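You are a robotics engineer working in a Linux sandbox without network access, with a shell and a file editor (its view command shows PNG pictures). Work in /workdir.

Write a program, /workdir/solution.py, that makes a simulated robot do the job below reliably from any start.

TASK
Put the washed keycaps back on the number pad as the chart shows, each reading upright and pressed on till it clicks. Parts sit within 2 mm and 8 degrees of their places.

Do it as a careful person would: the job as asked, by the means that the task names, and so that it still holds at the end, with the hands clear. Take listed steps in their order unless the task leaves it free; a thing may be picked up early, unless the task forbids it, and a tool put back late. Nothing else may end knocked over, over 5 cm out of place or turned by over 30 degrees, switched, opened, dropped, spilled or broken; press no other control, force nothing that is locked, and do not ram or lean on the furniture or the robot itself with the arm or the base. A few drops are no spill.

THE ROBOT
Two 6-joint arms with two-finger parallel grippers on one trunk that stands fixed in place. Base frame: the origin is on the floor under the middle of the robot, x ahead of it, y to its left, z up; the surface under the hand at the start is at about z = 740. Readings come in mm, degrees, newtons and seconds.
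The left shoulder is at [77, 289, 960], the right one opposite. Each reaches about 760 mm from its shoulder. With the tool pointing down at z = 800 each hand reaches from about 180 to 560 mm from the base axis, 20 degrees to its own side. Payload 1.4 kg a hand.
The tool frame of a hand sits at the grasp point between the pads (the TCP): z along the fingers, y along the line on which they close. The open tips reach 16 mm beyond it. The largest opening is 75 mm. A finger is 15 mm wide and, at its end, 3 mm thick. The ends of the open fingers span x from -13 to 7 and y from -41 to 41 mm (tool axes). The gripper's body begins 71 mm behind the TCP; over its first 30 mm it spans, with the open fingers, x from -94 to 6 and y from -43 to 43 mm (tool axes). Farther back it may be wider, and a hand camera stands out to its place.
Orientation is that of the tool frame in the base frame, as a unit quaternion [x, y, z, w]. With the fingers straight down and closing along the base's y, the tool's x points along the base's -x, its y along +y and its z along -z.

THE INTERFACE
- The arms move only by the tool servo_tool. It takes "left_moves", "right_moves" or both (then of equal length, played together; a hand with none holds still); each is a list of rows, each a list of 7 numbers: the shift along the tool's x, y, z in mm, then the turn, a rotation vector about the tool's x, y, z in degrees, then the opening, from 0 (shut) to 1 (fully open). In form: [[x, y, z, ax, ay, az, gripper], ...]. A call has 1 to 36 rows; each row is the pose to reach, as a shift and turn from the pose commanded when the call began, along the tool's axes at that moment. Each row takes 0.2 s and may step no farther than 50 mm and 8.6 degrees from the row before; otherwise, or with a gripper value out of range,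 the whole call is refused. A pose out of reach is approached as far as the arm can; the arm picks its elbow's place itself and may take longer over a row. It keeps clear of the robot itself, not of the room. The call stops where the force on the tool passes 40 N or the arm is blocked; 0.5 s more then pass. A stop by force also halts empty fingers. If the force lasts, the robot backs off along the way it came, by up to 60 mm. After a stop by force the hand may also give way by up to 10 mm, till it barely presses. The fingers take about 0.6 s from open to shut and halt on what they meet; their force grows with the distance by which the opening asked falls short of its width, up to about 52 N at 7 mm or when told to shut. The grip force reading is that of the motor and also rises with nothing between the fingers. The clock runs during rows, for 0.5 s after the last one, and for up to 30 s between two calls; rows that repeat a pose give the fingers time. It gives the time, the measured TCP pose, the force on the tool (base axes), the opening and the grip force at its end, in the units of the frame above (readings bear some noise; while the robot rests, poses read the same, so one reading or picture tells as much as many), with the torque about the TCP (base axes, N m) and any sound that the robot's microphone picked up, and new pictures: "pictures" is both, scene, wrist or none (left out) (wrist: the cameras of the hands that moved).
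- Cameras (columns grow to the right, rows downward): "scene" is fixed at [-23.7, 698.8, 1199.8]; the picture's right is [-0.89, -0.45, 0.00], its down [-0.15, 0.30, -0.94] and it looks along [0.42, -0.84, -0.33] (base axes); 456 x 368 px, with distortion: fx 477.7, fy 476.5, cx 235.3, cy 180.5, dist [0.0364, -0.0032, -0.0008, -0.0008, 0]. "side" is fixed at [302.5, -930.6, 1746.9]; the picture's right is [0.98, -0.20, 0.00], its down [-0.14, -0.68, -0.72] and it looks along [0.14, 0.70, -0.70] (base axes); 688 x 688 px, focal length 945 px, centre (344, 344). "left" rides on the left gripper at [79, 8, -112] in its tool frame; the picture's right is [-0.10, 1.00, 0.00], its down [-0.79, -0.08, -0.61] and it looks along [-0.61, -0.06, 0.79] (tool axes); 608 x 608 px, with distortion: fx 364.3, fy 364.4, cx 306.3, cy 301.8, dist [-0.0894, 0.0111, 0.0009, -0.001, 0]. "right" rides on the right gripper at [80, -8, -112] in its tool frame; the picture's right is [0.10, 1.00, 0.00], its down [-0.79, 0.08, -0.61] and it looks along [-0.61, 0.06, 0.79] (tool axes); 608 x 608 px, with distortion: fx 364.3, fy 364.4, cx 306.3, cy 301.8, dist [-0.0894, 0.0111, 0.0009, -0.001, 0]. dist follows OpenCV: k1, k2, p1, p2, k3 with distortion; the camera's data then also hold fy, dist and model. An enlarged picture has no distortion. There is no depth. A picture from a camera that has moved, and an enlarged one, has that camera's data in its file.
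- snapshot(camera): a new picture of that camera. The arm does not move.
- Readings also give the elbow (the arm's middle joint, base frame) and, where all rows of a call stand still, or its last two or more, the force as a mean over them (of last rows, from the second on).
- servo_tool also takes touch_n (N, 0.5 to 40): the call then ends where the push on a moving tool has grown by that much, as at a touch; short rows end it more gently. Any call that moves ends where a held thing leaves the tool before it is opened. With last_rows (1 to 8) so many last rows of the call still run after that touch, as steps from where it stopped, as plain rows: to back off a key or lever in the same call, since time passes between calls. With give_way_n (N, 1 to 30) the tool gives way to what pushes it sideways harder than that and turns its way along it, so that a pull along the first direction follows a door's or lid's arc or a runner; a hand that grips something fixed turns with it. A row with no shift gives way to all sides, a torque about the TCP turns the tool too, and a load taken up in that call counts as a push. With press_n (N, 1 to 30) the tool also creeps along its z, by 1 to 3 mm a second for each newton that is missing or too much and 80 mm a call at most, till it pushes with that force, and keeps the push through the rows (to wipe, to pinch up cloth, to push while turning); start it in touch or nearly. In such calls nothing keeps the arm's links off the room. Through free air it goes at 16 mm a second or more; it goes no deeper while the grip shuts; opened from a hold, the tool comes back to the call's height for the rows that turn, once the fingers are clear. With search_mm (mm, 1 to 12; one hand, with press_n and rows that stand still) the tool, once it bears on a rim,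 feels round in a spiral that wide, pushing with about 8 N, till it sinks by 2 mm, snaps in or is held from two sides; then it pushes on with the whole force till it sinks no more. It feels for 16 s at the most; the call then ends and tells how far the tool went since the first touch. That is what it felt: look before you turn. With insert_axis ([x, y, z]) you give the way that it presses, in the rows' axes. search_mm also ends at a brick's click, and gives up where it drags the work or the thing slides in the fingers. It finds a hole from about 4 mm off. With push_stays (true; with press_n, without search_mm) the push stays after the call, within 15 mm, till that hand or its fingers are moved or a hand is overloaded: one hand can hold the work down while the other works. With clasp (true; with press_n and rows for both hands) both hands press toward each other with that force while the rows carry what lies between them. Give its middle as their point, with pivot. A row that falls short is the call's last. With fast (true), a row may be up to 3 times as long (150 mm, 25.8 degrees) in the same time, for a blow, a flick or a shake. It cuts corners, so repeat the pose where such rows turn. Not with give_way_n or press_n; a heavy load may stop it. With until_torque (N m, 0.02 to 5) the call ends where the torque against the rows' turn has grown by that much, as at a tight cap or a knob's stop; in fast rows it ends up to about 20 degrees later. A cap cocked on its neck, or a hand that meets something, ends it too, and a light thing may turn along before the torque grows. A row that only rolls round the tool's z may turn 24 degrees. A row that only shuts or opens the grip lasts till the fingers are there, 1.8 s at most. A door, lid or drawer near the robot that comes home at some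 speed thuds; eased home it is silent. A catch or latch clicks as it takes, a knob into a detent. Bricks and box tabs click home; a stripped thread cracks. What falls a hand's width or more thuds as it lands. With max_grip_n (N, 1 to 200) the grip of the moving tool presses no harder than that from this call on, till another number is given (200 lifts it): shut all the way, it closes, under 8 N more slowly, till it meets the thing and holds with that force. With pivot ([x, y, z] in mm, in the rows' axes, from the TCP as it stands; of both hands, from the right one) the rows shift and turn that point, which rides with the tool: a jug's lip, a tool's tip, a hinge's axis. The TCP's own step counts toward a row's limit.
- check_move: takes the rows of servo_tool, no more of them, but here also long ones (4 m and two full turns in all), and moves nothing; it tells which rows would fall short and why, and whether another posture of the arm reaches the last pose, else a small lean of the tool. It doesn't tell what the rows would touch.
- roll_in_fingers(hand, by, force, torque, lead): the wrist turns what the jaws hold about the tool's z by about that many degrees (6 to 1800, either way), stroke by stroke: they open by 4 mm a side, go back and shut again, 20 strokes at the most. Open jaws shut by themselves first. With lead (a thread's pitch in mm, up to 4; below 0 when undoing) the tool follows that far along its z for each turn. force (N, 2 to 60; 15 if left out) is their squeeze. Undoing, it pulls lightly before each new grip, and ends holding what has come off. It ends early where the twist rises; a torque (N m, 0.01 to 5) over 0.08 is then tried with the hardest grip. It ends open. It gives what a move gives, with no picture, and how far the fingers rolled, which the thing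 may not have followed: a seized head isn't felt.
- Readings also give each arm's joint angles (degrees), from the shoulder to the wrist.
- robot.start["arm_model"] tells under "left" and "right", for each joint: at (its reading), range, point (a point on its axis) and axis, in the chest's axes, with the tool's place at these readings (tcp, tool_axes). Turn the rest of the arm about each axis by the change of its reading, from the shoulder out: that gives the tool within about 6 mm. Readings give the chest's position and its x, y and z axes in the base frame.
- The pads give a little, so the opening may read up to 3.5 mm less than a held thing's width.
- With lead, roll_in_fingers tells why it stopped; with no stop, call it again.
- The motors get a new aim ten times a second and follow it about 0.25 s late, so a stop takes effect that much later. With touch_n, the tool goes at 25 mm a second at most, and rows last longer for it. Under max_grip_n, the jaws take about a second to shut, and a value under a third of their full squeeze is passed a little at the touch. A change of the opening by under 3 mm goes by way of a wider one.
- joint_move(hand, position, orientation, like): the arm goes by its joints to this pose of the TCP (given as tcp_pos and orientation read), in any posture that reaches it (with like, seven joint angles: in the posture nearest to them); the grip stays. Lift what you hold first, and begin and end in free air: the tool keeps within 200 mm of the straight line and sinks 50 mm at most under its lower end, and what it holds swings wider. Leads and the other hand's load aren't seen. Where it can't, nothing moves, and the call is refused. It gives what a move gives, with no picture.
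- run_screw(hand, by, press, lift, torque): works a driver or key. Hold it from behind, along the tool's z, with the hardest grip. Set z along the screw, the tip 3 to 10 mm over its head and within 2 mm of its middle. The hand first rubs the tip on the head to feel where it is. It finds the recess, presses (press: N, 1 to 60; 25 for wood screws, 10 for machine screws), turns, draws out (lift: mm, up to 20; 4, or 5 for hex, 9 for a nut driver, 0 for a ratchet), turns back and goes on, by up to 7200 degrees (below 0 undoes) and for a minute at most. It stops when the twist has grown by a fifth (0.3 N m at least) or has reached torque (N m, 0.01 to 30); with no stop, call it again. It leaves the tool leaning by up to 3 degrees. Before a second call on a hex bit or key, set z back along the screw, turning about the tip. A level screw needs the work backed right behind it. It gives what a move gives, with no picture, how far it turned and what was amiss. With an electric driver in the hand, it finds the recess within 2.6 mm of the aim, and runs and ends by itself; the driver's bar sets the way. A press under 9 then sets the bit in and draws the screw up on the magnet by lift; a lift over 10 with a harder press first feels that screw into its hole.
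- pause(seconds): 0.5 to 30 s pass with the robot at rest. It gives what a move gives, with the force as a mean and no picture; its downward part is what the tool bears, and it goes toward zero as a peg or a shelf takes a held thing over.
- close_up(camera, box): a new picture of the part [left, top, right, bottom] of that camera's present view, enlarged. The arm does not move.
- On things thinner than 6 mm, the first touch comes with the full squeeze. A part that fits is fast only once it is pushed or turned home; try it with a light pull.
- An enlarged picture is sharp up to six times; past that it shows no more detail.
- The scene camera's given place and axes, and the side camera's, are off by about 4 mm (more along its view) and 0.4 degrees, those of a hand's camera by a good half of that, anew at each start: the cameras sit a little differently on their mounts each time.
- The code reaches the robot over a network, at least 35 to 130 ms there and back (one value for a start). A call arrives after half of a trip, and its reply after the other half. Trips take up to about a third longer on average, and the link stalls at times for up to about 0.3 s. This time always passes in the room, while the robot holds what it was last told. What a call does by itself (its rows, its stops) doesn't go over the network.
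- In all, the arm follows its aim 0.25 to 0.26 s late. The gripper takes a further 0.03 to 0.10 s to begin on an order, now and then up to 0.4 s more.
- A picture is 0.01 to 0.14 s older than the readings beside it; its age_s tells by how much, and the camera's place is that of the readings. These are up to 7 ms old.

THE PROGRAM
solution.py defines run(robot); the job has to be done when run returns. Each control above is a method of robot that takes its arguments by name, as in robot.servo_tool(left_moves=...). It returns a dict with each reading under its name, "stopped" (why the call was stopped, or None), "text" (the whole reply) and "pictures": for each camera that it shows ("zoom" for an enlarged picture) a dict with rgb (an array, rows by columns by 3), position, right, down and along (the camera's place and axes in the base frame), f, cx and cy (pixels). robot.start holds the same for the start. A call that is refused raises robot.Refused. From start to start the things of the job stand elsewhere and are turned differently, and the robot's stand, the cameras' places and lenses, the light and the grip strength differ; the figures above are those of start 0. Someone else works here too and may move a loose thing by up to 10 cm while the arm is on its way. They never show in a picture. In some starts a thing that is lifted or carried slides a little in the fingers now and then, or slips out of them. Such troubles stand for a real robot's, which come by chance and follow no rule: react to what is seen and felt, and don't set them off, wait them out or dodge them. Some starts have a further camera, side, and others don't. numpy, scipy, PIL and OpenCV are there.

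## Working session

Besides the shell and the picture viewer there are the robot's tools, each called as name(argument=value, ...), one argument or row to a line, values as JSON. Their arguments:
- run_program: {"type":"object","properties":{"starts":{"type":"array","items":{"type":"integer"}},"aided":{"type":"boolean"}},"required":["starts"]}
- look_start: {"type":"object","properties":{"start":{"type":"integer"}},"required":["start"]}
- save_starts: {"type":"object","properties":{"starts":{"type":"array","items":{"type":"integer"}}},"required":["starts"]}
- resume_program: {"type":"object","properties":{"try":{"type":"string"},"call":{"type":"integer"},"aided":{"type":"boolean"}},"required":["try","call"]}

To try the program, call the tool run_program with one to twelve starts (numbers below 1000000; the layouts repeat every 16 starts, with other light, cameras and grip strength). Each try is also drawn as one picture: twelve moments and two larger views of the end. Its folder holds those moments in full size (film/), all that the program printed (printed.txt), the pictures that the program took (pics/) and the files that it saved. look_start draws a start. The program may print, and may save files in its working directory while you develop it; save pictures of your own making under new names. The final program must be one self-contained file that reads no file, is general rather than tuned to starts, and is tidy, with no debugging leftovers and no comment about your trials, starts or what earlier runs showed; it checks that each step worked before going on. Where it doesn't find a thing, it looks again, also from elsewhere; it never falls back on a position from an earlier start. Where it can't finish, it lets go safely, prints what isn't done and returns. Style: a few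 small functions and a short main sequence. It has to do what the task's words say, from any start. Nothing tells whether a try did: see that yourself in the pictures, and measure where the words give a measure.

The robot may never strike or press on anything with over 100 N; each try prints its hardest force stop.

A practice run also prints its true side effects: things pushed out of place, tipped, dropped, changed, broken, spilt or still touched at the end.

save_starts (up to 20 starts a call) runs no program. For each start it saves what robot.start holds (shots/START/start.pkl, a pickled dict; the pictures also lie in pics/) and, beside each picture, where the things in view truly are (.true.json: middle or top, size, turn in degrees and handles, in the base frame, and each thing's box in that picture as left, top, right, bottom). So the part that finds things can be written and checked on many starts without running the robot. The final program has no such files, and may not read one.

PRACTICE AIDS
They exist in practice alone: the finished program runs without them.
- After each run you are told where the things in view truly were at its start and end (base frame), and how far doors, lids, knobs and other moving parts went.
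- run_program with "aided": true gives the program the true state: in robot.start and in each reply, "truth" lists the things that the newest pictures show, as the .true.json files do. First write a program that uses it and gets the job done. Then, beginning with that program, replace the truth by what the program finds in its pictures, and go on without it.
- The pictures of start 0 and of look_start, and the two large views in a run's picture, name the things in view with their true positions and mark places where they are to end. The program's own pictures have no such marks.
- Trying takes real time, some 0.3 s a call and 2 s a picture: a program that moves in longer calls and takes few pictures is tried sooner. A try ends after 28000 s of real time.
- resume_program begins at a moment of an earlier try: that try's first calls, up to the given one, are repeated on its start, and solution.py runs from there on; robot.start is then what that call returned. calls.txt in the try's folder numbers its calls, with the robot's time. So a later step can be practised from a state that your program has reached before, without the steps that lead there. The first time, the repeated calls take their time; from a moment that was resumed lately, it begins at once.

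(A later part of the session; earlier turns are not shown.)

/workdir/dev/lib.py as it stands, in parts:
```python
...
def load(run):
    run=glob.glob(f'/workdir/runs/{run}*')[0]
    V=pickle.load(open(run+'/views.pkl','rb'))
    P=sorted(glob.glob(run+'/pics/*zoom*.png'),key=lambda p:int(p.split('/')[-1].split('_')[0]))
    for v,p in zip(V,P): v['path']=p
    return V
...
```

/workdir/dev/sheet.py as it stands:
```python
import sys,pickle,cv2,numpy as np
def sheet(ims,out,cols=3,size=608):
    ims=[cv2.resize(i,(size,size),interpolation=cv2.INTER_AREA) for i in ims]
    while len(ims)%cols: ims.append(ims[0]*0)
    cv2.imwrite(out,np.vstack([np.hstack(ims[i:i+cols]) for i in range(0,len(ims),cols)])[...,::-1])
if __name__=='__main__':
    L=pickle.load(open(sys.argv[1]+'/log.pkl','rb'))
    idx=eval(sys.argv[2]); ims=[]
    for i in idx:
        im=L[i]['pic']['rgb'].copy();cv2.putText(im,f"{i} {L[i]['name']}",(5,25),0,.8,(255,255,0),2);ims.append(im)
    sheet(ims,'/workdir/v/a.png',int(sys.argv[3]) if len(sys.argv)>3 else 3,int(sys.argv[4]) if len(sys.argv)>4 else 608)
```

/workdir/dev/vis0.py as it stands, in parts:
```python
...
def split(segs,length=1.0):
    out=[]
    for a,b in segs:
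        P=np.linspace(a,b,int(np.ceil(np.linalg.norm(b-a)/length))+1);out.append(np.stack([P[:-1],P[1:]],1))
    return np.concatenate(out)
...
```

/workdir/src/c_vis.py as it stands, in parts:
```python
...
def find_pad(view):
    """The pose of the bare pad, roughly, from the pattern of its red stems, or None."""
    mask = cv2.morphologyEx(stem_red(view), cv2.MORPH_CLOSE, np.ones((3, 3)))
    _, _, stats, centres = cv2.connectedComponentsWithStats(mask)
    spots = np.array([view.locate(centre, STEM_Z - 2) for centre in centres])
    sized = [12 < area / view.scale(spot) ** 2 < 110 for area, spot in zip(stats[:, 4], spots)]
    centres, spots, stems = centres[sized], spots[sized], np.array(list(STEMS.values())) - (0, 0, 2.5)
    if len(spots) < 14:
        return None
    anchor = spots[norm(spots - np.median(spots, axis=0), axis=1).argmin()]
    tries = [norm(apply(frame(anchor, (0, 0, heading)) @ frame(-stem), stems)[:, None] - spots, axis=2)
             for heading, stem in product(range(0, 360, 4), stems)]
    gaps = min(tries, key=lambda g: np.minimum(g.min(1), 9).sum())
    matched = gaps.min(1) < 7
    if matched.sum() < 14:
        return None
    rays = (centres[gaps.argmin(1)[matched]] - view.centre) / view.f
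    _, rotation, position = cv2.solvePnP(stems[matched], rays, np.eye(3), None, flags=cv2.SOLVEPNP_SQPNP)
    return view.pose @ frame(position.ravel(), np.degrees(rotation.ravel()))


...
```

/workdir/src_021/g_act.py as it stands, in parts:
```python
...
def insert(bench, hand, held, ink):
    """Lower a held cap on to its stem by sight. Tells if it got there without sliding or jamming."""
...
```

View /workdir/runs/022_start480008/film.png

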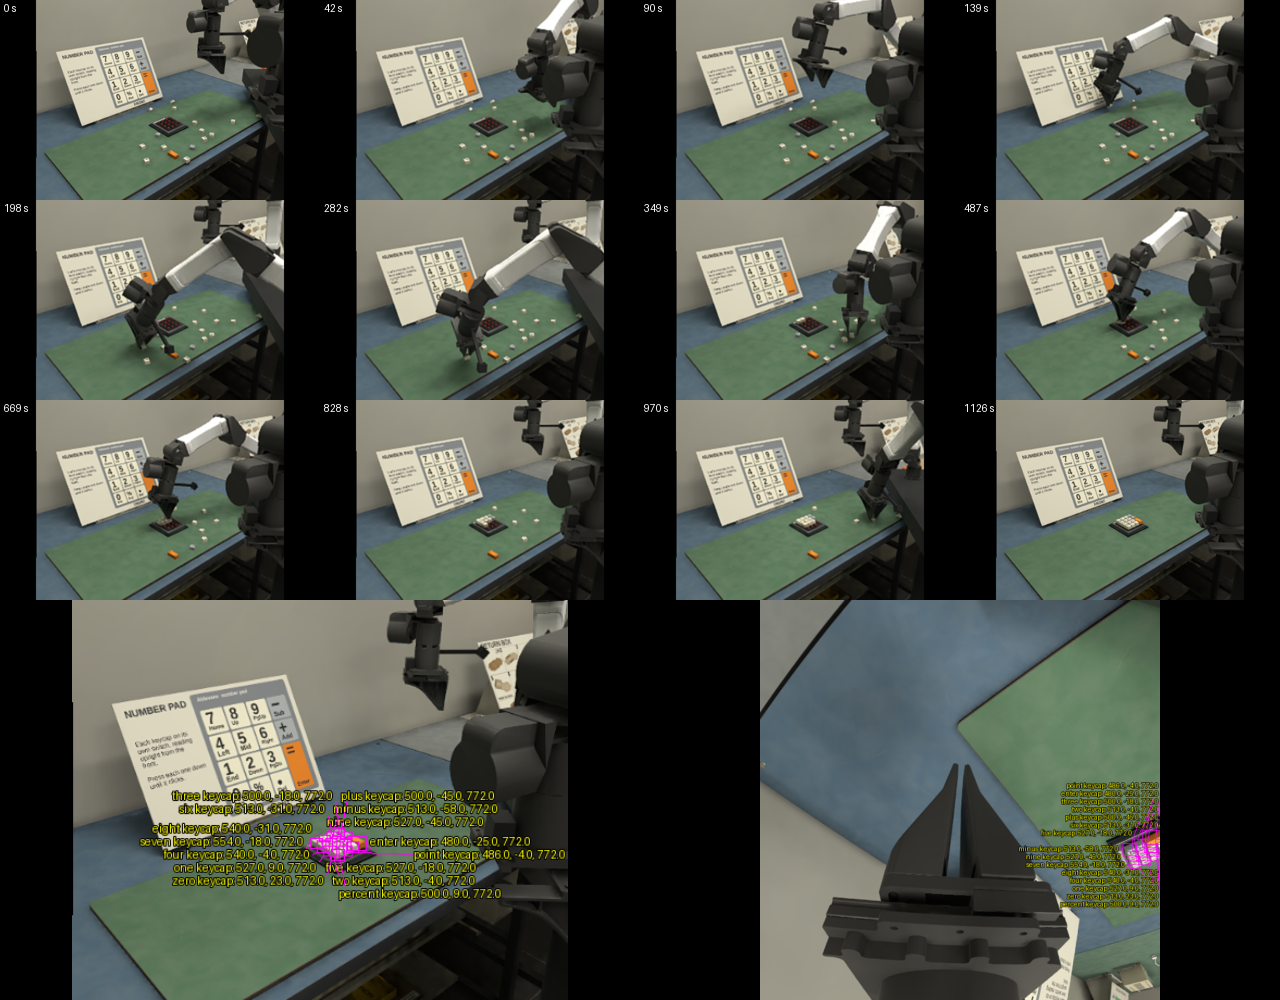

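run_program(
  starts=[480012,480013,480014,480015,720012,720013,720014,720015,720008,720007,720004,720001],
)

```text
start 480012: the program ran to its end; ended at 925 s after 598 calls; force stops 0; side effects: none; picture: runs/023_start480012/film.png
truly, at the start (base frame, mm): seven keycap middle [364.0, 81.0, 753.0], turned 27.0 degrees; eight keycap middle [624.0, -28.0, 753.0], turned -20.0 degrees; nine keycap middle [409.0, 212.0, 753.0], turned -112.0 degrees; minus keycap middle [646.0, 89.0, 745.0], turned -80.0 degrees; four keycap middle [313.0, 151.0, 753.0], turned 59.0 degrees; five keycap middle [520.0, -204.0, 753.0], turned -158.0 degrees; six keycap middle [570.0, -19.0, 753.0], turned 5.0 degrees; plus keycap middle [637.0, 140.0, 751.0], turned -115.0 degrees; one keycap middle [408.0, -149.0, 753.0], turned -57.0 degrees; two keycap middle [404.0, 92.0, 753.0], turned -72.0 degrees; three keycap middle [342.0, -55.0, 753.0], turned 103.0 degrees; enter keycap middle [590.0, 49.0, 753.0], turned 166.0 degrees; zero keycap middle [412.0, 131.0, 753.0], turned -127.0 degrees; percent keycap middle [412.0, -103.0, 753.0], turned 66.0 degrees; point keycap middle [304.0, -22.0, 753.0], turned -165.0 degrees; green work board middle [454.0, 50.0, 746.0], turned -90.0 degrees
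truly, at the end (base frame, mm): seven keycap middle [504.0, 79.0, 772.0], turned -90.0 degrees; eight keycap middle [504.0, 60.0, 772.0], turned -90.0 degrees; nine keycap middle [504.0, 41.0, 772.0], turned -88.0 degrees; minus keycap middle [504.0, 22.0, 772.0], turned -86.0 degrees; four keycap middle [485.0, 79.0, 772.0], turned -89.0 degrees; five keycap middle [485.0, 60.0, 772.0], turned -88.0 degrees; six keycap middle [485.0, 41.0, 772.0], turned -91.0 degrees; plus keycap middle [485.0, 22.0, 772.0], turned -89.0 degrees; one keycap middle [466.0, 79.0, 772.0], turned -90.0 degrees; two keycap middle [466.0, 60.0, 772.0], turned -87.0 degrees; three keycap middle [466.0, 41.0, 772.0], turned -89.0 degrees; enter keycap middle [456.0, 22.0, 772.0], turned -88.0 degrees; zero keycap middle [447.0, 79.0, 772.0], turned -90.0 degrees; percent keycap middle [447.0, 60.0, 772.0], turned -90.0 degrees; point keycap middle [447.0, 41.0, 772.0], turned -90.0 degrees
All keycaps are pressed on.

start 480013: the program ran to its end; ended at 973 s after 654 calls; force stops 0; side effects: none; picture: runs/023_start480013/film.png
truly, at the start (base frame, mm): seven keycap middle [631.0, 84.0, 753.0], turned -90.0 degrees; eight keycap middle [281.0, 67.0, 753.0], turned 6.0 degrees; nine keycap middle [376.0, 101.0, 753.0], turned 11.0 degrees; minus keycap middle [366.0, 272.0, 753.0], turned -83.0 degrees; four keycap middle [313.0, -163.0, 753.0], turned -16.0 degrees; five keycap middle [514.0, -207.0, 753.0], turned 116.0 degrees; six keycap middle [341.0, -203.0, 753.0], turned 75.0 degrees; plus keycap middle [350.0, -142.0, 753.0], turned 102.0 degrees; one keycap middle [548.0, -166.0, 753.0], turned -89.0 degrees; two keycap middle [534.0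, 240.0, 753.0], turned 95.0 degrees; three keycap middle [625.0, 23.0, 753.0], turned -7.0 degrees; enter keycap middle [341.0, 169.0, 753.0], turned -111.0 degrees; zero keycap middle [290.0, 150.0, 753.0], turned 9.0 degrees; percent keycap middle [487.0, 243.0, 753.0], turned 33.0 degrees; point keycap middle [644.0, 174.0, 745.0], turned 167.0 degrees; number pad middle [479.0, 50.0, 759.0], turned -90.0 degrees
truly, at the end (base frame, mm): seven keycap middle [504.0, 79.0, 772.0], turned -87.0 degrees; eight keycap middle [504.0, 60.0, 772.0], turned -90.0 degrees; nine keycap middle [504.0, 41.0, 772.0], turned -90.0 degrees; minus keycap middle [504.0, 22.0, 772.0], turned -90.0 degrees; four keycap middle [485.0, 79.0, 772.0], turned -90.0 degrees; five keycap middle [485.0, 60.0, 772.0], turned -89.0 degrees; six keycap middle [485.0, 41.0, 772.0], turned -91.0 degrees; plus keycap middle [485.0, 22.0, 772.0], turned -90.0 degrees; one keycap middle [466.0, 79.0, 772.0], turned -89.0 degrees; two keycap middle [466.0, 60.0, 772.0], turned -89.0 degrees; three keycap middle [466.0, 41.0, 772.0], turned -90.0 degrees; enter keycap middle [456.0, 22.0, 772.0], turned -89.0 degrees; zero keycap middle [447.0, 79.0, 772.0], turned -90.0 degrees; percent keycap middle [447.0, 60.0, 772.0], turned -89.0 degrees; point keycap middle [447.0, 41.0, 772.0], turned -90.0 degrees
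All keycaps are pressed on.

start 480014: the program ran to its end; ended at 1023 s after 707 calls; force stops 0; side effects: none; picture: runs/023_start480014/film.png
truly, at the start (base frame, mm): seven keycap middle [276.0, 18.0, 753.0], turned -103.0 degrees; eight keycap middle [243.0, -60.0, 753.0], turned -97.0 degrees; nine keycap middle [597.0, -8.0, 748.0], turned -163.0 degrees; minus keycap middle [594.0, 66.0, 749.0], turned 61.0 degrees; four keycap middle [230.0, -200.0, 753.0], turned -10.0 degrees; five keycap middle [492.0, 31.0, 753.0], turned -138.0 degrees; six keycap middle [545.0, -22.0, 753.0], turned 157.0 degrees; plus keycap middle [551.0, -162.0, 753.0], turned 160.0 degrees; one keycap middle [430.0, -261.0, 753.0], turned -171.0 degrees; two keycap middle [317.0, 131.0, 753.0], turned -165.0 degrees; three keycap middle [509.0, -19.0, 753.0], turned 7.0 degrees; enter keycap middle [585.0, 159.0, 753.0], turned 50.0 degrees; zero keycap middle [579.0, -229.0, 753.0], turned 129.0 degrees; percent keycap middle [288.0, -247.0, 753.0], turned 80.0 degrees; point keycap middle [384.0, 52.0, 753.0], turned 6.0 degrees; number pad middle [429.0, -50.0, 759.0], turned -90.0 degrees
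truly, at the end (base frame, mm): seven keycap middle [454.0, -21.0, 772.0], turned -92.0 degrees; eight keycap middle [454.0, -40.0, 772.0], turned -90.0 degrees; nine keycap middle [454.0, -59.0, 772.0], turned -90.0 degrees; minus keycap middle [454.0, -78.0, 772.0], turned -93.0 degrees; four keycap middle [435.0, -21.0, 772.0], turned -90.0 degrees; five keycap middle [435.0, -40.0, 772.0], turned -90.0 degrees; six keycap middle [435.0, -59.0, 772.0], turned -90.0 degrees; plus keycap middle [435.0, -78.0, 772.0], turned -92.0 degrees; one keycap middle [416.0, -21.0, 772.0], turned -90.0 degrees; two keycap middle [416.0, -40.0, 772.0], turned -90.0 degrees; three keycap middle [416.0, -59.0, 772.0], turned -90.0 degrees; enter keycap middle [406.0, -78.0, 772.0], turned -91.0 degrees; zero keycap middle [397.0, -21.0, 772.0], turned -92.0 degrees; percent keycap middle [397.0, -40.0, 772.0], turned -89.0 degrees; point keycap middle [397.0, -59.0, 772.0], turned -89.0 degrees; green work board middle [404.0, -50.0, 746.0], turned -90.0 degrees
All keycaps are pressed on.

start 480015: the program ran to its end; ended at 956 s after 671 calls; force stops 0; side effects: none; picture: runs/023_start480015/film.png
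truly, at the start (base frame, mm): seven keycap middle [616.0, 124.0, 753.0], turned 88.0 degrees; eight keycap middle [455.0, -160.0, 753.0], turned -10.0 degrees; nine keycap middle [470.0, 204.0, 753.0], turned -179.0 degrees; minus keycap middle [439.0, 153.0, 753.0], turned -22.0 degrees; four keycap middle [356.0, -272.0, 753.0], turned 170.0 degrees; five keycap middle [496.0, -154.0, 753.0], turned 159.0 degrees; six keycap middle [436.0, 62.0, 753.0], turned 27.0 degrees; plus keycap middle [383.0, 18.0, 753.0], turned -160.0 degrees; one keycap middle [638.0, -11.0, 751.0], turned 69.0 degrees; two keycap middle [555.0, 152.0, 753.0], turned -88.0 degrees; three keycap middle [382.0, -230.0, 753.0], turned 23.0 degrees; enter keycap middle [571.0, 207.0, 753.0], turned -8.0 degrees; zero keycap middle [554.0, -173.0, 753.0], turned -131.0 degrees; percent keycap middle [349.0, 129.0, 753.0], turned 84.0 degrees; point keycap middle [395.0, -82.0, 753.0], turned 45.0 degrees; green work board middle [454.0, -50.0, 746.0], turned -90.0 degrees
truly, at the end (base frame, mm): seven keycap middle [504.0, -21.0, 772.0], turned -90.0 degrees; eight keycap middle [504.0, -40.0, 772.0], turned -89.0 degrees; nine keycap middle [504.0, -59.0, 772.0], turned -90.0 degrees; minus keycap middle [504.0, -78.0, 772.0], turned -89.0 degrees; four keycap middle [485.0, -21.0, 772.0], turned -90.0 degrees; five keycap middle [485.0, -40.0, 772.0], turned -89.0 degrees; six keycap middle [485.0, -59.0, 772.0], turned -89.0 degrees; plus keycap middle [485.0, -78.0, 772.0], turned -90.0 degrees; one keycap middle [466.0, -21.0, 772.0], turned -90.0 degrees; two keycap middle [466.0, -40.0, 772.0], turned -87.0 degrees; three keycap middle [466.0, -59.0, 772.0], turned -91.0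 degrees; enter keycap middle [456.0, -78.0, 772.0], turned -91.0 degrees; zero keycap middle [447.0, -21.0, 772.0], turned -89.0 degrees; percent keycap middle [447.0, -40.0, 772.0], turned -90.0 degrees; point keycap middle [447.0, -59.0, 772.0], turned -89.0 degrees
All keycaps are pressed on.

start 720012: the program ran to its end; ended at 974 s after 630 calls; force stops 0; side effects: none; picture: runs/023_start720012/film.png
truly, at the start (base frame, mm): seven keycap middle [364.0, 81.0, 753.0], turned 27.0 degrees; eight keycap middle [624.0, -28.0, 753.0], turned -20.0 degrees; nine keycap middle [409.0, 212.0, 753.0], turned -112.0 degrees; minus keycap middle [646.0, 90.0, 745.0], turned -80.0 degrees; four keycap middle [313.0, 151.0, 753.0], turned 59.0 degrees; five keycap middle [520.0, -204.0, 753.0], turned -158.0 degrees; six keycap middle [570.0, -19.0, 753.0], turned 5.0 degrees; plus keycap middle [637.0, 140.0, 751.0], turned -115.0 degrees; one keycap middle [408.0, -149.0, 753.0], turned -57.0 degrees; two keycap middle [404.0, 92.0, 753.0], turned -72.0 degrees; three keycap middle [342.0, -55.0, 753.0], turned 103.0 degrees; enter keycap middle [590.0, 49.0, 753.0], turned 166.0 degrees; zero keycap middle [412.0, 131.0, 753.0], turned -127.0 degrees; percent keycap middle [412.0, -103.0, 753.0], turned 66.0 degrees; point keycap middle [304.0, -22.0, 753.0], turned -165.0 degrees; green work board middle [454.0, 50.0, 746.0], turned -90.0 degrees
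truly, at the end (base frame, mm): seven keycap middle [504.0, 79.0, 772.0], turned -90.0 degrees; eight keycap middle [504.0, 60.0, 772.0], turned -90.0 degrees; nine keycap middle [504.0, 41.0, 772.0], turned -88.0 degrees; minus keycap middle [504.0, 22.0, 772.0], turned -87.0 degrees; four keycap middle [485.0, 79.0, 772.0], turned -89.0 degrees; five keycap middle [485.0, 60.0, 772.0], turned -90.0 degrees; six keycap middle [485.0, 41.0, 772.0], turned -90.0 degrees; plus keycap middle [485.0, 22.0, 772.0], turned -88.0 degrees; one keycap middle [466.0, 79.0, 772.0], turned -87.0 degrees; two keycap middle [466.0, 60.0, 772.0], turned -88.0 degrees; three keycap middle [466.0, 41.0, 772.0], turned -89.0 degrees; enter keycap middle [456.0, 22.0, 772.0], turned -89.0 degrees; zero keycap middle [447.0, 79.0, 772.0], turned -90.0 degrees; percent keycap middle [447.0, 60.0, 772.0], turned -91.0 degrees; point keycap middle [447.0, 41.0, 772.0], turned -89.0 degrees
All keycaps are pressed on.

start 720013: the program ran to its end; ended at 1051 s after 748 calls; force stops 0; side effects: none; picture: runs/023_start720013/film.png
truly, at the start (base frame, mm): seven keycap middle [631.0, 84.0, 753.0], turned -90.0 degrees; eight keycap middle [281.0, 67.0, 753.0], turned 6.0 degrees; nine keycap middle [376.0, 101.0, 753.0], turned 11.0 degrees; minus keycap middle [366.0, 272.0, 753.0], turned -83.0 degrees; four keycap middle [313.0, -163.0, 753.0], turned -16.0 degrees; five keycap middle [514.0, -207.0, 753.0], turned 116.0 degrees; six keycap middle [341.0, -203.0, 753.0], turned 75.0 degrees; plus keycap middle [350.0, -142.0, 753.0], turned 102.0 degrees; one keycap middle [548.0, -166.0, 753.0], turned -89.0 degrees; two keycap middle [534.0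, 240.0, 753.0], turned 95.0 degrees; three keycap middle [625.0, 23.0, 753.0], turned -7.0 degrees; enter keycap middle [341.0, 169.0, 753.0], turned -111.0 degrees; zero keycap middle [290.0, 150.0, 753.0], turned 9.0 degrees; percent keycap middle [487.0, 243.0, 753.0], turned 33.0 degrees; point keycap middle [644.0, 174.0, 745.0], turned 167.0 degrees; green work board middle [454.0, 50.0, 746.0], turned -90.0 degrees
truly, at the end (base frame, mm): seven keycap middle [504.0, 79.0, 772.0], turned -90.0 degrees; eight keycap middle [504.0, 60.0, 772.0], turned -87.0 degrees; nine keycap middle [504.0, 41.0, 772.0], turned -90.0 degrees; minus keycap middle [504.0, 22.0, 772.0], turned -90.0 degrees; four keycap middle [485.0, 79.0, 772.0], turned -90.0 degrees; five keycap middle [485.0, 60.0, 772.0], turned -93.0 degrees; six keycap middle [485.0, 41.0, 772.0], turned -91.0 degrees; plus keycap middle [485.0, 22.0, 772.0], turned -87.0 degrees; one keycap middle [466.0, 79.0, 772.0], turned -90.0 degrees; two keycap middle [466.0, 60.0, 772.0], turned -90.0 degrees; three keycap middle [466.0, 41.0, 772.0], turned -89.0 degrees; enter keycap middle [456.0, 22.0, 772.0], turned -89.0 degrees; zero keycap middle [447.0, 79.0, 772.0], turned -88.0 degrees; percent keycap middle [447.0, 60.0, 772.0], turned -88.0 degrees; point keycap middle [447.0, 41.0, 772.0], turned -89.0 degrees
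All keycaps are pressed on.

start 720014: the program ran to its end; ended at 916 s after 603 calls; force stops 0; side effects: none; picture: runs/023_start720014/film.png
truly, at the start (base frame, mm): seven keycap middle [276.0, 18.0, 753.0], turned -103.0 degrees; eight keycap middle [243.0, -60.0, 753.0], turned -97.0 degrees; nine keycap middle [597.0, -8.0, 748.0], turned -163.0 degrees; minus keycap middle [594.0, 66.0, 749.0], turned 61.0 degrees; four keycap middle [230.0, -200.0, 753.0], turned -10.0 degrees; five keycap middle [492.0, 31.0, 753.0], turned -138.0 degrees; six keycap middle [545.0, -22.0, 753.0], turned 157.0 degrees; plus keycap middle [551.0, -162.0, 753.0], turned 160.0 degrees; one keycap middle [430.0, -261.0, 753.0], turned -171.0 degrees; two keycap middle [317.0, 131.0, 753.0], turned -165.0 degrees; three keycap middle [509.0, -19.0, 753.0], turned 7.0 degrees; enter keycap middle [585.0, 159.0, 753.0], turned 50.0 degrees; zero keycap middle [579.0, -229.0, 753.0], turned 129.0 degrees; percent keycap middle [288.0, -247.0, 753.0], turned 80.0 degrees; point keycap middle [384.0, 52.0, 753.0], turned 6.0 degrees; green work board middle [404.0, -50.0, 746.0], turned -90.0 degrees
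truly, at the end (base frame, mm): seven keycap middle [454.0, -21.0, 772.0], turned -90.0 degrees; eight keycap middle [454.0, -40.0, 772.0], turned -91.0 degrees; nine keycap middle [454.0, -59.0, 772.0], turned -91.0 degrees; minus keycap middle [454.0, -78.0, 772.0], turned -88.0 degrees; four keycap middle [435.0, -21.0, 772.0], turned -90.0 degrees; five keycap middle [435.0, -40.0, 772.0], turned -88.0 degrees; six keycap middle [435.0, -59.0, 772.0], turned -90.0 degrees; plus keycap middle [435.0, -78.0, 772.0], turned -90.0 degrees; one keycap middle [416.0, -21.0, 772.0], turned -91.0 degrees; two keycap middle [416.0, -40.0, 772.0], turned -87.0 degrees; three keycap middle [416.0, -59.0, 772.0], turned -89.0 degrees; enter keycap middle [406.0, -78.0, 772.0], turned -91.0 degrees; zero keycap middle [397.0, -21.0, 772.0], turned -91.0 degrees; percent keycap middle [397.0, -40.0, 772.0], turned -91.0 degrees; point keycap middle [397.0, -59.0, 772.0], turned -88.0 degrees; green work board middle [404.0, -50.0, 746.0], turned -90.0 degrees
All keycaps are pressed on.

start 720015: the program ran to its end; ended at 921 s after 626 calls; force stops 0; side effects: none; picture: runs/023_start720015/film.png
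truly, at the start (base frame, mm): seven keycap middle [616.0, 124.0, 753.0], turned 88.0 degrees; eight keycap middle [455.0, -160.0, 753.0], turned -10.0 degrees; nine keycap middle [470.0, 204.0, 753.0], turned -179.0 degrees; minus keycap middle [439.0, 153.0, 753.0], turned -22.0 degrees; four keycap middle [356.0, -272.0, 753.0], turned 170.0 degrees; five keycap middle [496.0, -154.0, 753.0], turned 159.0 degrees; six keycap middle [436.0, 62.0, 753.0], turned 27.0 degrees; plus keycap middle [383.0, 18.0, 753.0], turned -159.0 degrees; one keycap middle [638.0, -10.0, 751.0], turned 69.0 degrees; two keycap middle [555.0, 152.0, 753.0], turned -87.0 degrees; three keycap middle [382.0, -230.0, 753.0], turned 23.0 degrees; enter keycap middle [571.0, 207.0, 753.0], turned -8.0 degrees; zero keycap middle [554.0, -173.0, 753.0], turned -131.0 degrees; percent keycap middle [349.0, 129.0, 753.0], turned 84.0 degrees; point keycap middle [395.0, -82.0, 753.0], turned 45.0 degrees; green work board middle [454.0, -50.0, 746.0], turned -90.0 degrees
truly, at the end (base frame, mm): seven keycap middle [504.0, -21.0, 772.0], turned -90.0 degrees; eight keycap middle [504.0, -40.0, 772.0], turned -88.0 degrees; nine keycap middle [504.0, -59.0, 772.0], turned -88.0 degrees; minus keycap middle [504.0, -78.0, 772.0], turned -87.0 degrees; four keycap middle [485.0, -21.0, 772.0], turned -92.0 degrees; five keycap middle [485.0, -40.0, 772.0], turned -90.0 degrees; six keycap middle [485.0, -59.0, 772.0], turned -90.0 degrees; plus keycap middle [485.0, -78.0, 772.0], turned -91.0 degrees; one keycap middle [466.0, -21.0, 772.0], turned -88.0 degrees; two keycap middle [466.0, -40.0, 772.0], turned -90.0 degrees; three keycap middle [466.0, -59.0, 772.0], turned -89.0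 degrees; enter keycap middle [456.0, -78.0, 772.0], turned -89.0 degrees; zero keycap middle [447.0, -21.0, 772.0], turned -90.0 degrees; percent keycap middle [447.0, -40.0, 772.0], turned -90.0 degrees; point keycap middle [447.0, -59.0, 772.0], turned -88.0 degrees
All keycaps are pressed on.

start 720008: the program ran to its end; ended at 1178 s after 795 calls; force stops 0; side effects: none; picture: runs/023_start720008/film.png
truly, at the start (base frame, mm): seven keycap middle [596.0, 129.0, 753.0], turned 135.0 degrees; eight keycap middle [571.0, 208.0, 753.0], turned 117.0 degrees; nine keycap middle [354.0, 40.0, 753.0], turned -92.0 degrees; minus keycap middle [550.0, 52.0, 753.0], turned 168.0 degrees; four keycap middle [262.0, -68.0, 753.0], turned -104.0 degrees; five keycap middle [523.0, 131.0, 753.0], turned 124.0 degrees; six keycap middle [447.0, 192.0, 753.0], turned 48.0 degrees; plus keycap middle [427.0, 123.0, 753.0], turned 79.0 degrees; one keycap middle [390.0, 12.0, 753.0], turned 56.0 degrees; two keycap middle [604.0, -160.0, 750.0], turned -114.0 degrees; three keycap middle [383.0, 69.0, 753.0], turned 27.0 degrees; enter keycap middle [490.0, 169.0, 753.0], turned -133.0 degrees; zero keycap middle [414.0, -50.0, 753.0], turned 65.0 degrees; percent keycap middle [498.0, -174.0, 753.0], turned 153.0 degrees; point keycap middle [510.0, -248.0, 752.0], turned -179.0 degrees; green work board middle [498.0, -3.0, 746.0], turned -135.0 degrees
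truly, at the end (base frame, mm): seven keycap middle [553.0, -18.0, 772.0], turned -135.0 degrees; eight keycap middle [540.0, -31.0, 772.0], turned -135.0 degrees; nine keycap middle [526.0, -45.0, 772.0], turned -135.0 degrees; minus keycap middle [513.0, -58.0, 772.0], turned -134.0 degrees; four keycap middle [540.0, -4.0, 772.0], turned -137.0 degrees; five keycap middle [526.0, -18.0, 772.0], turned -135.0 degrees; six keycap middle [513.0, -32.0, 772.0], turned -138.0 degrees; plus keycap middle [499.0, -45.0, 772.0], turned -133.0 degrees; one keycap middle [526.0, 9.0, 772.0], turned -136.0 degrees; two keycap middle [513.0, -5.0, 772.0], turned -137.0 degrees; three keycap middle [499.0, -18.0, 772.0], turned -135.0 degrees; enter keycap middle [479.0, -25.0, 772.0], turned -132.0 degrees; zero keycap middle [513.0, 22.0, 772.0], turned -137.0 degrees; percent keycap middle [499.0, 9.0, 772.0], turned -135.0 degrees; point keycap middle [486.0, -5.0, 772.0], turned -135.0 degrees
All keycaps are pressed on.

start 720007: the program ran to its end; ended at 1090 s after 735 calls; force stops 0; side effects: none; picture: runs/023_start720007/film.png
truly, at the start (base frame, mm): seven keycap middle [473.0, -177.0, 753.0], turned 121.0 degrees; eight keycap middle [389.0, -35.0, 753.0], turned 9.0 degrees; nine keycap middle [559.0, -39.0, 753.0], turned -21.0 degrees; minus keycap middle [513.0, 80.0, 753.0], turned -58.0 degrees; four keycap middle [292.0, -306.0, 753.0], turned 20.0 degrees; five keycap middle [528.0, -252.0, 753.0], turned -12.0 degrees; six keycap middle [519.0, -326.0, 753.0], turned 177.0 degrees; plus keycap middle [660.0, -196.0, 745.0], turned -174.0 degrees; one keycap middle [333.0, -187.0, 753.0], turned 179.0 degrees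; two keycap middle [556.0, -151.0, 753.0], turned -146.0 degrees; three keycap middle [423.0, -179.0, 753.0], turned 170.0 degrees; enter keycap middle [323.0, -58.0, 753.0], turned 109.0 degrees; zero keycap middle [640.0, -146.0, 750.0], turned -105.0 degrees; percent keycap middle [445.0, 134.0, 753.0], turned 163.0 degrees; point keycap middle [359.0, -106.0, 753.0], turned 32.0 degrees; green work board middle [454.0, -100.0, 746.0], turned -90.0 degrees
truly, at the end (base frame, mm): seven keycap middle [504.0, -71.0, 772.0], turned -90.0 degrees; eight keycap middle [504.0, -90.0, 772.0], turned -87.0 degrees; nine keycap middle [504.0, -109.0, 772.0], turned -89.0 degrees; minus keycap middle [504.0, -128.0, 772.0], turned -90.0 degrees; four keycap middle [485.0, -71.0, 772.0], turned -90.0 degrees; five keycap middle [485.0, -90.0, 772.0], turned -90.0 degrees; six keycap middle [485.0, -109.0, 772.0], turned -92.0 degrees; plus keycap middle [485.0, -128.0, 772.0], turned -91.0 degrees; one keycap middle [466.0, -71.0, 772.0], turned -92.0 degrees; two keycap middle [466.0, -90.0, 772.0], turned -88.0 degrees; three keycap middle [466.0, -109.0, 772.0], turned -91.0 degrees; enter keycap middle [456.0, -128.0, 772.0], turned -88.0 degrees; zero keycap middle [447.0, -71.0, 772.0], turned -92.0 degrees; percent keycap middle [447.0, -90.0, 772.0], turned -87.0 degrees; point keycap middle [447.0, -109.0, 772.0], turned -89.0 degrees; green work board middle [454.0, -100.0, 746.0], turned -90.0 degrees
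All keycaps are pressed on.

start 720004: the program ran to its end; ended at 1024 s after 723 calls; force stops 0; side effects: none; picture: runs/023_start720004/film.png
truly, at the start (base frame, mm): seven keycap middle [594.0, -10.0, 753.0], turned 121.0 degrees; eight keycap middle [526.0, 208.0, 753.0], turned -25.0 degrees; nine keycap middle [340.0, -64.0, 753.0], turned -170.0 degrees; minus keycap middle [580.0, 152.0, 753.0], turned -153.0 degrees; four keycap middle [337.0, -237.0, 753.0], turned -43.0 degrees; five keycap middle [475.0, -272.0, 753.0], turned 127.0 degrees; six keycap middle [482.0, 112.0, 753.0], turned 1.0 degrees; plus keycap middle [385.0, -128.0, 753.0], turned 82.0 degrees; one keycap middle [389.0, -252.0, 753.0], turned 6.0 degrees; two keycap middle [337.0, 142.0, 753.0], turned 131.0 degrees; three keycap middle [430.0, -153.0, 753.0], turned -35.0 degrees; enter keycap middle [659.0, 65.0, 745.0], turned -180.0 degrees; zero keycap middle [390.0, 55.0, 753.0], turned 134.0 degrees; percent keycap middle [531.0, 146.0, 753.0], turned 5.0 degrees; point keycap middle [612.0, -265.0, 753.0], turned -70.0 degrees; green work board middle [454.0, -50.0, 746.0], turned -90.0 degrees
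truly, at the end (base frame, mm): seven keycap middle [504.0, -21.0, 772.0], turned -90.0 degrees; eight keycap middle [504.0, -40.0, 772.0], turned -90.0 degrees; nine keycap middle [504.0, -59.0, 772.0], turned -90.0 degrees; minus keycap middle [504.0, -78.0, 772.0], turned -90.0 degrees; four keycap middle [485.0, -21.0, 772.0], turned -89.0 degrees; five keycap middle [485.0, -40.0, 772.0], turned -93.0 degrees; six keycap middle [485.0, -59.0, 772.0], turned -89.0 degrees; plus keycap middle [485.0, -78.0, 772.0], turned -92.0 degrees; one keycap middle [466.0, -21.0, 772.0], turned -90.0 degrees; two keycap middle [466.0, -40.0, 772.0], turned -91.0 degrees; three keycap middle [466.0, -59.0, 772.0], turned -89.0 degrees; enter keycap middle [456.0, -78.0, 772.0], turned -90.0 degrees; zero keycap middle [447.0, -21.0, 772.0], turned -89.0 degrees; percent keycap middle [447.0, -40.0, 772.0], turned -90.0 degrees; point keycap middle [447.0, -59.0, 772.0], turned -88.0 degrees
All keycaps are pressed on.

start 720001: the program ran to its end; ended at 939 s after 656 calls; force stops 0; side effects: none; picture: runs/023_start720001/film.png
truly, at the start (base frame, mm): seven keycap middle [334.0, 149.0, 753.0], turned -90.0 degrees; eight keycap middle [316.0, 274.0, 753.0], turned 159.0 degrees; nine keycap middle [499.0, 293.0, 753.0], turned 52.0 degrees; minus keycap middle [480.0, 329.0, 753.0], turned 2.0 degrees; four keycap middle [577.0, 54.0, 753.0], turned 86.0 degrees; five keycap middle [335.0, -106.0, 753.0], turned 122.0 degrees; six keycap middle [574.0, -151.0, 753.0], turned 55.0 degrees; plus keycap middle [510.0, 217.0, 753.0], turned -103.0 degrees; one keycap middle [585.0, 153.0, 753.0], turned 164.0 degrees; two keycap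 middle [611.0, 89.0, 753.0], turned 30.0 degrees; three keycap middle [415.0, -88.0, 753.0], turned 7.0 degrees; enter keycap middle [327.0, 106.0, 753.0], turned -101.0 degrees; zero keycap middle [529.0, -124.0, 753.0], turned -10.0 degrees; percent keycap middle [395.0, 32.0, 753.0], turned -29.0 degrees; point keycap middle [324.0, 45.0, 753.0], turned -65.0 degrees; green work board middle [454.0, 100.0, 746.0], turned -90.0 degrees
truly, at the end (base frame, mm): seven keycap middle [504.0, 129.0, 772.0], turned -90.0 degrees; eight keycap middle [504.0, 110.0, 772.0], turned -89.0 degrees; nine keycap middle [504.0, 91.0, 772.0], turned -90.0 degrees; minus keycap middle [504.0, 72.0, 772.0], turned -87.0 degrees; four keycap middle [485.0, 129.0, 772.0], turned -90.0 degrees; five keycap middle [485.0, 110.0, 772.0], turned -90.0 degrees; six keycap middle [485.0, 91.0, 772.0], turned -90.0 degrees; plus keycap middle [485.0, 72.0, 772.0], turned -88.0 degrees; one keycap middle [466.0, 129.0, 772.0], turned -90.0 degrees; two keycap middle [466.0, 110.0, 772.0], turned -90.0 degrees; three keycap middle [466.0, 91.0, 772.0], turned -87.0 degrees; enter keycap middle [456.0, 72.0, 772.0], turned -90.0 degrees; zero keycap middle [447.0, 129.0, 772.0], turned -88.0 degrees; percent keycap middle [447.0, 110.0, 772.0], turned -90.0 degrees; point keycap middle [447.0, 91.0, 772.0], turned -89.0 degrees; green work board middle [454.0, 100.0, 746.0], turned -90.0 degrees
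All keycaps are pressed on.
```

```bash
cd /workdir && ls runs/023_start720007 | head; sed -n 1,12p runs/023_start720007/calls.txt | cut -c1-220; echo ...; sed -n 300,330p runs/023_start720007/calls.txt | cut -c1-220; echo; cat runs/02[23]_*/calls.txt | sed -E 's/[-0-9.]+/N/g' | cut -c1-120 | sort | uniq -c | sort -rn | head -20; ls runs/023_start720007/pics | wc -l; ls runs/023_start720007/pics | head; cat dev/pics.py; cat runs/02[23]_*/printed.txt | sort | uniq -c
```

```text
calls.txt
film
film.png
pics
printed.txt
solution.py
1 2.2 s servo_tool
2 4.7 s servo_tool
3 4.8 s close_up
4 6.7 s servo_tool
5 6.8 s close_up
6 8.2 s servo_tool
7 8.3 s close_up
8 9.8 s servo_tool
9 9.8 s close_up
10 12.7 s servo_tool
11 12.8 s close_up
12 15.9 s servo_tool
...
300 479.9 s close_up
301 481.2 s servo_tool
302 481.2 s close_up
303 482.5 s servo_tool
304 482.5 s close_up
305 484.2 s servo_tool
306 484.2 s close_up
307 485.5 s servo_tool
308 487.3 s servo_tool
309 489.3 s servo_tool
310 489.4 s close_up
311 491.6 s servo_tool
312 492.9 s servo_tool
313 495.3 s servo_tool
314 496.9 s servo_tool
315 500.6 s servo_tool
316 500.6 s close_up
317 502.5 s servo_tool
318 502.6 s close_up
319 504.1 s servo_tool
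320 504.1 s close_up
321 505.4 s servo_tool
322 505.5 s close_up
323 507.6 s servo_tool
324 509.1 s servo_tool
325 509.2 s close_up
326 513.8 s servo_tool
327 513.9 s close_up
328 515.7 s servo_tool
329 515.8 s close_up
330 517.5 s servo_tool

   9225 N N s servo_tool
   6116 N N s close_up
596
000_left.json
000_left.png
000_right.json
000_right.png
000_scene.json
000_scene.png
000_side.json
000_side.png
003_zoom.json
003_zoom.png
import sys,cv2; sys.path.insert(0,'/workdir/dev')
from sheet import sheet
run=sys.argv[1]; ims=[]
for n in sys.argv[2:]:
    im=cv2.imread(f'/workdir/runs/{run}/pics/{int(n):03d}_zoom.png')[...,::-1].copy()
    cv2.putText(im,str(n),(5,35),0,1.2,(255,255,0),2); ims.append(im)
sheet(ims,'/workdir/v/a.png',4,400)
     24 All keycaps are pressed on.
```

```bash
cd /workdir && cp solution.py solution_023.py && cat src/[a-g]_*.py | grep -v '^ *log(' | cmp - solution.py && echo "solution.py = final build"; grep -nE 'open\(|truth|pickle|imwrite|imread|log\(|print\(' solution.py
```

```text
solution.py = final build
320:    redness = cv2.GaussianBlur(np.log(red / green), (0, 0), 1) - 0.06 * (blue > 1.17 * green)
355:    down, right = np.gradient(cv2.GaussianBlur(np.log(inkless + 40), (0, 0), 1), axis=(0, 1))
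1151:    print("Not pressed on: " + left if left else "All keycaps are pressed on.")
1163:        print("Stopped:", reason)
```

```bash
cd /workdir && cat runs/023_start720007/pics/304_zoom.json | head -c 700; echo; cat > dev/aborts.py <<'E'
import glob,json,os,sys,numpy as np,cv2
sys.path.insert(0,'/workdir/dev')
from sheet import sheet
PAD={0:(475,0),1:(475,100),2:(425,50),3:(425,0),4:(475,-50),5:(375,0),6:(375,0),7:(475,-100),8:(513,-18),9:(475,-50),10:(375,50),11:(375,-100),12:(475,50),13:(475,50),14:(425,-50),15:(475,-50)}
ims=[];n=0
for d in sorted(glob.glob('/workdir/runs/02[23]_*')):
    s=int(d.split('start')[1]); pad=np.array(PAD[s%16]); seq=[]
    for f in sorted(glob.glob(d+'/pics/*_zoom.json')):
        j=json.load(open(f)); p=np.array(j['position']); R=np.c_[j['right'],j['down'],j['along']]
        w=cv2.imread(f[:-4]+'png').shape[0] if not seq else w
        r=R@np.array([(w/2-j['cx'])/j['f'],(w/2-j['cy'])/j['f'],1]); hit=p+r*(785-p[2])/r[2]
        seq.append((int(os.path.basename(f).split('_')[0]),w/j['f'],np.linalg.norm(hit[:2]-pad)))
    ab=[a[0] for a,b in zip(seq,seq[1:]) if a[0]>90 and a[1]<1.2 and a[2]<55 and b[1]>1.5]
    print(s,ab); n+=bool(ab)
    for k in ab[:1]:
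        im=cv2.imread(f'{d}/pics/{k:03d}_zoom.png')[...,::-1].copy(); cv2.putText(im,f'{s}:{k}',(5,35),0,1.2,(255,255,0),2); ims.append(im)
print(n); sheet(ims[:16],'/workdir/v/aborts.png',4,360)
E
python dev/aborts.py
```

```text
480000 [211, 428]
480001 [373, 453]
480002 [424]
480003 [587]
480004 [338]
480005 []
480006 []
480007 []
480008 []
480009 [166, 277, 406]
480010 []
480011 []
480012 []
480013 []
480014 [587, 607, 630]
480015 [172, 262, 359]
720001 []
720004 [151, 416, 539]
720007 [448, 513, 545, 610, 630]
720008 []
720012 [361]
720013 [298, 683]
720014 []
720015 []
12cat: runs/023_start720007/pics/304_zoom.json: No such file or directory
```

View /workdir/v/aborts.png

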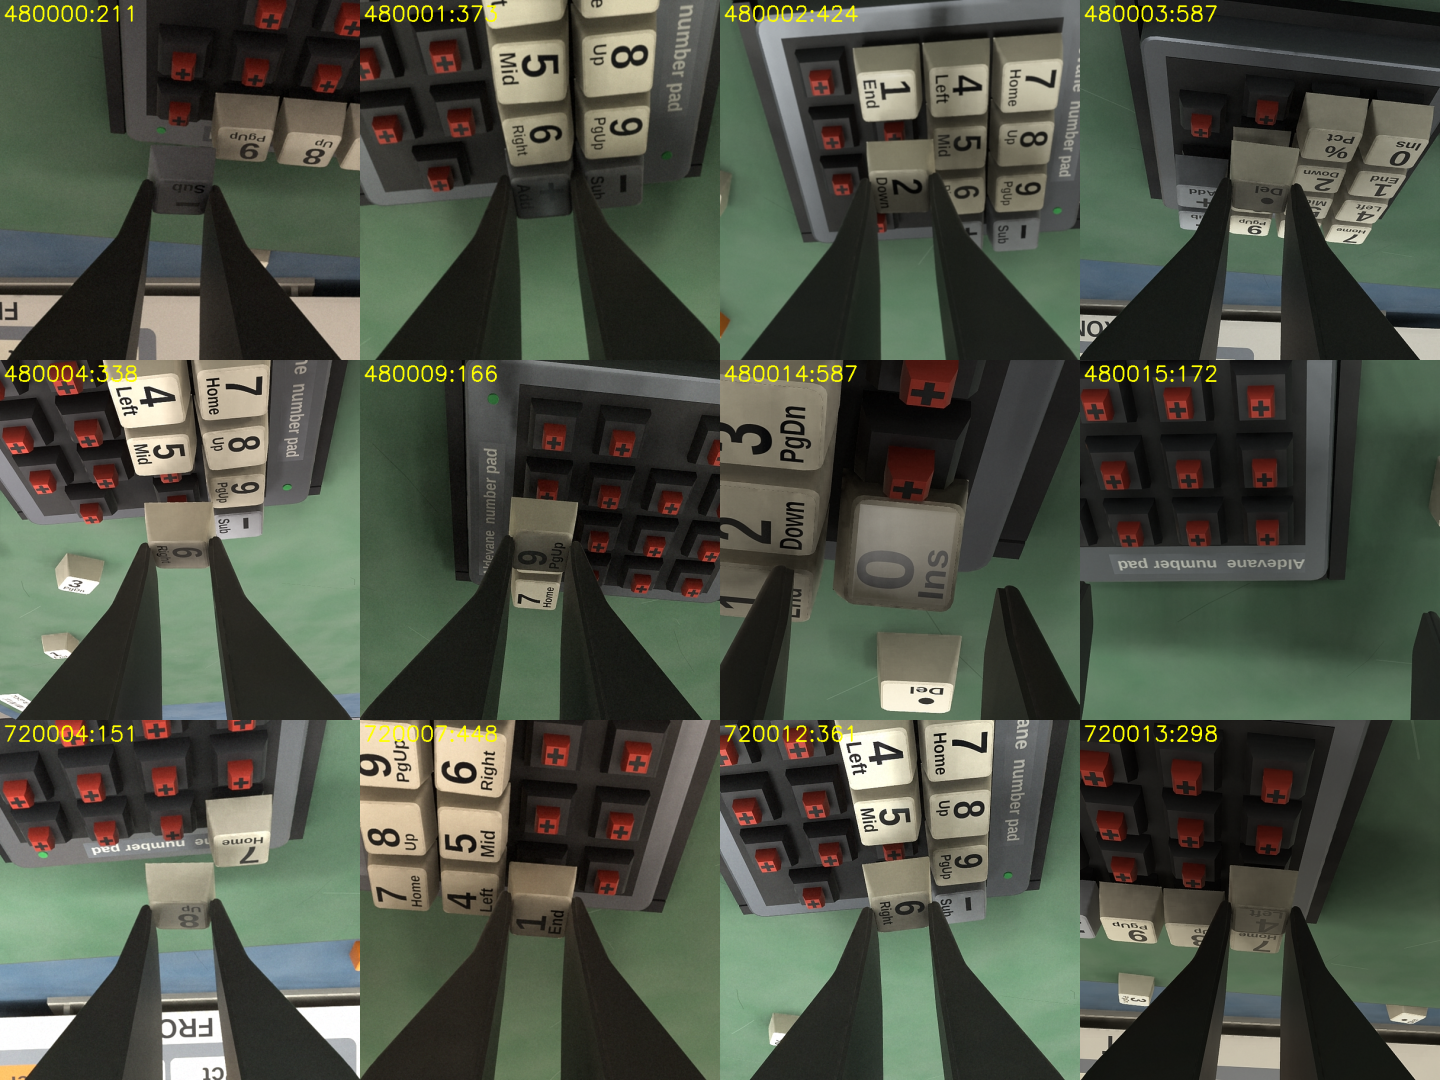

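```bash
cd /workdir && a=$(awk '$1>=545 && $1<=640 && $4=="close_up"{print $1}' runs/023_start480014/calls.txt | awk 'NR%2==1' | head -20); python dev/pics.py 023_start480014 $a && cp v/a.png v/b.png; a=$(awk '$1>=62 && $1<=190 && $4=="close_up"{print $1}' runs/023_start480015/calls.txt | tail -40 | awk 'NR%2==1'); python dev/pics.py 023_start480015 $a; echo $a
```

```text
93 99 106 111 115 120 124 128 132 136 142 146 150 154 159 163 167 171 182 186[ WARN:0@0.031] global loadsave.cpp:275 findDecoder imread_('/workdir/runs/023_start480014/pics/549_zoom.png'): can't open/read file: check file path/integrity
Traceback (most recent call last):
  File "/workdir/dev/pics.py", line 5, in <module>
    im=cv2.imread(f'/workdir/runs/{run}/pics/{int(n):03d}_zoom.png')[...,::-1].copy()
       ~~~~~~~~~~~~~~~~~~~~~~~~~~~~~~~~~~~~~~~~~~~~~~~~~~~~~~~~~~~~~^^^^^^^^^^
TypeError: 'NoneType' object is not subscriptable
[ WARN:0@0.013] global loadsave.cpp:275 findDecoder imread_('/workdir/runs/023_start480015/pics/093_zoom.png'): can't open/read file: check file path/integrity
Traceback (most recent call last):
  File "/workdir/dev/pics.py", line 5, in <module>
    im=cv2.imread(f'/workdir/runs/{run}/pics/{int(n):03d}_zoom.png')[...,::-1].copy()
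       ~~~~~~~~~~~~~~~~~~~~~~~~~~~~~~~~~~~~~~~~~~~~~~~~~~~~~~~~~~~~~^^^^^^^^^^
TypeError: 'NoneType' object is not subscriptable
```

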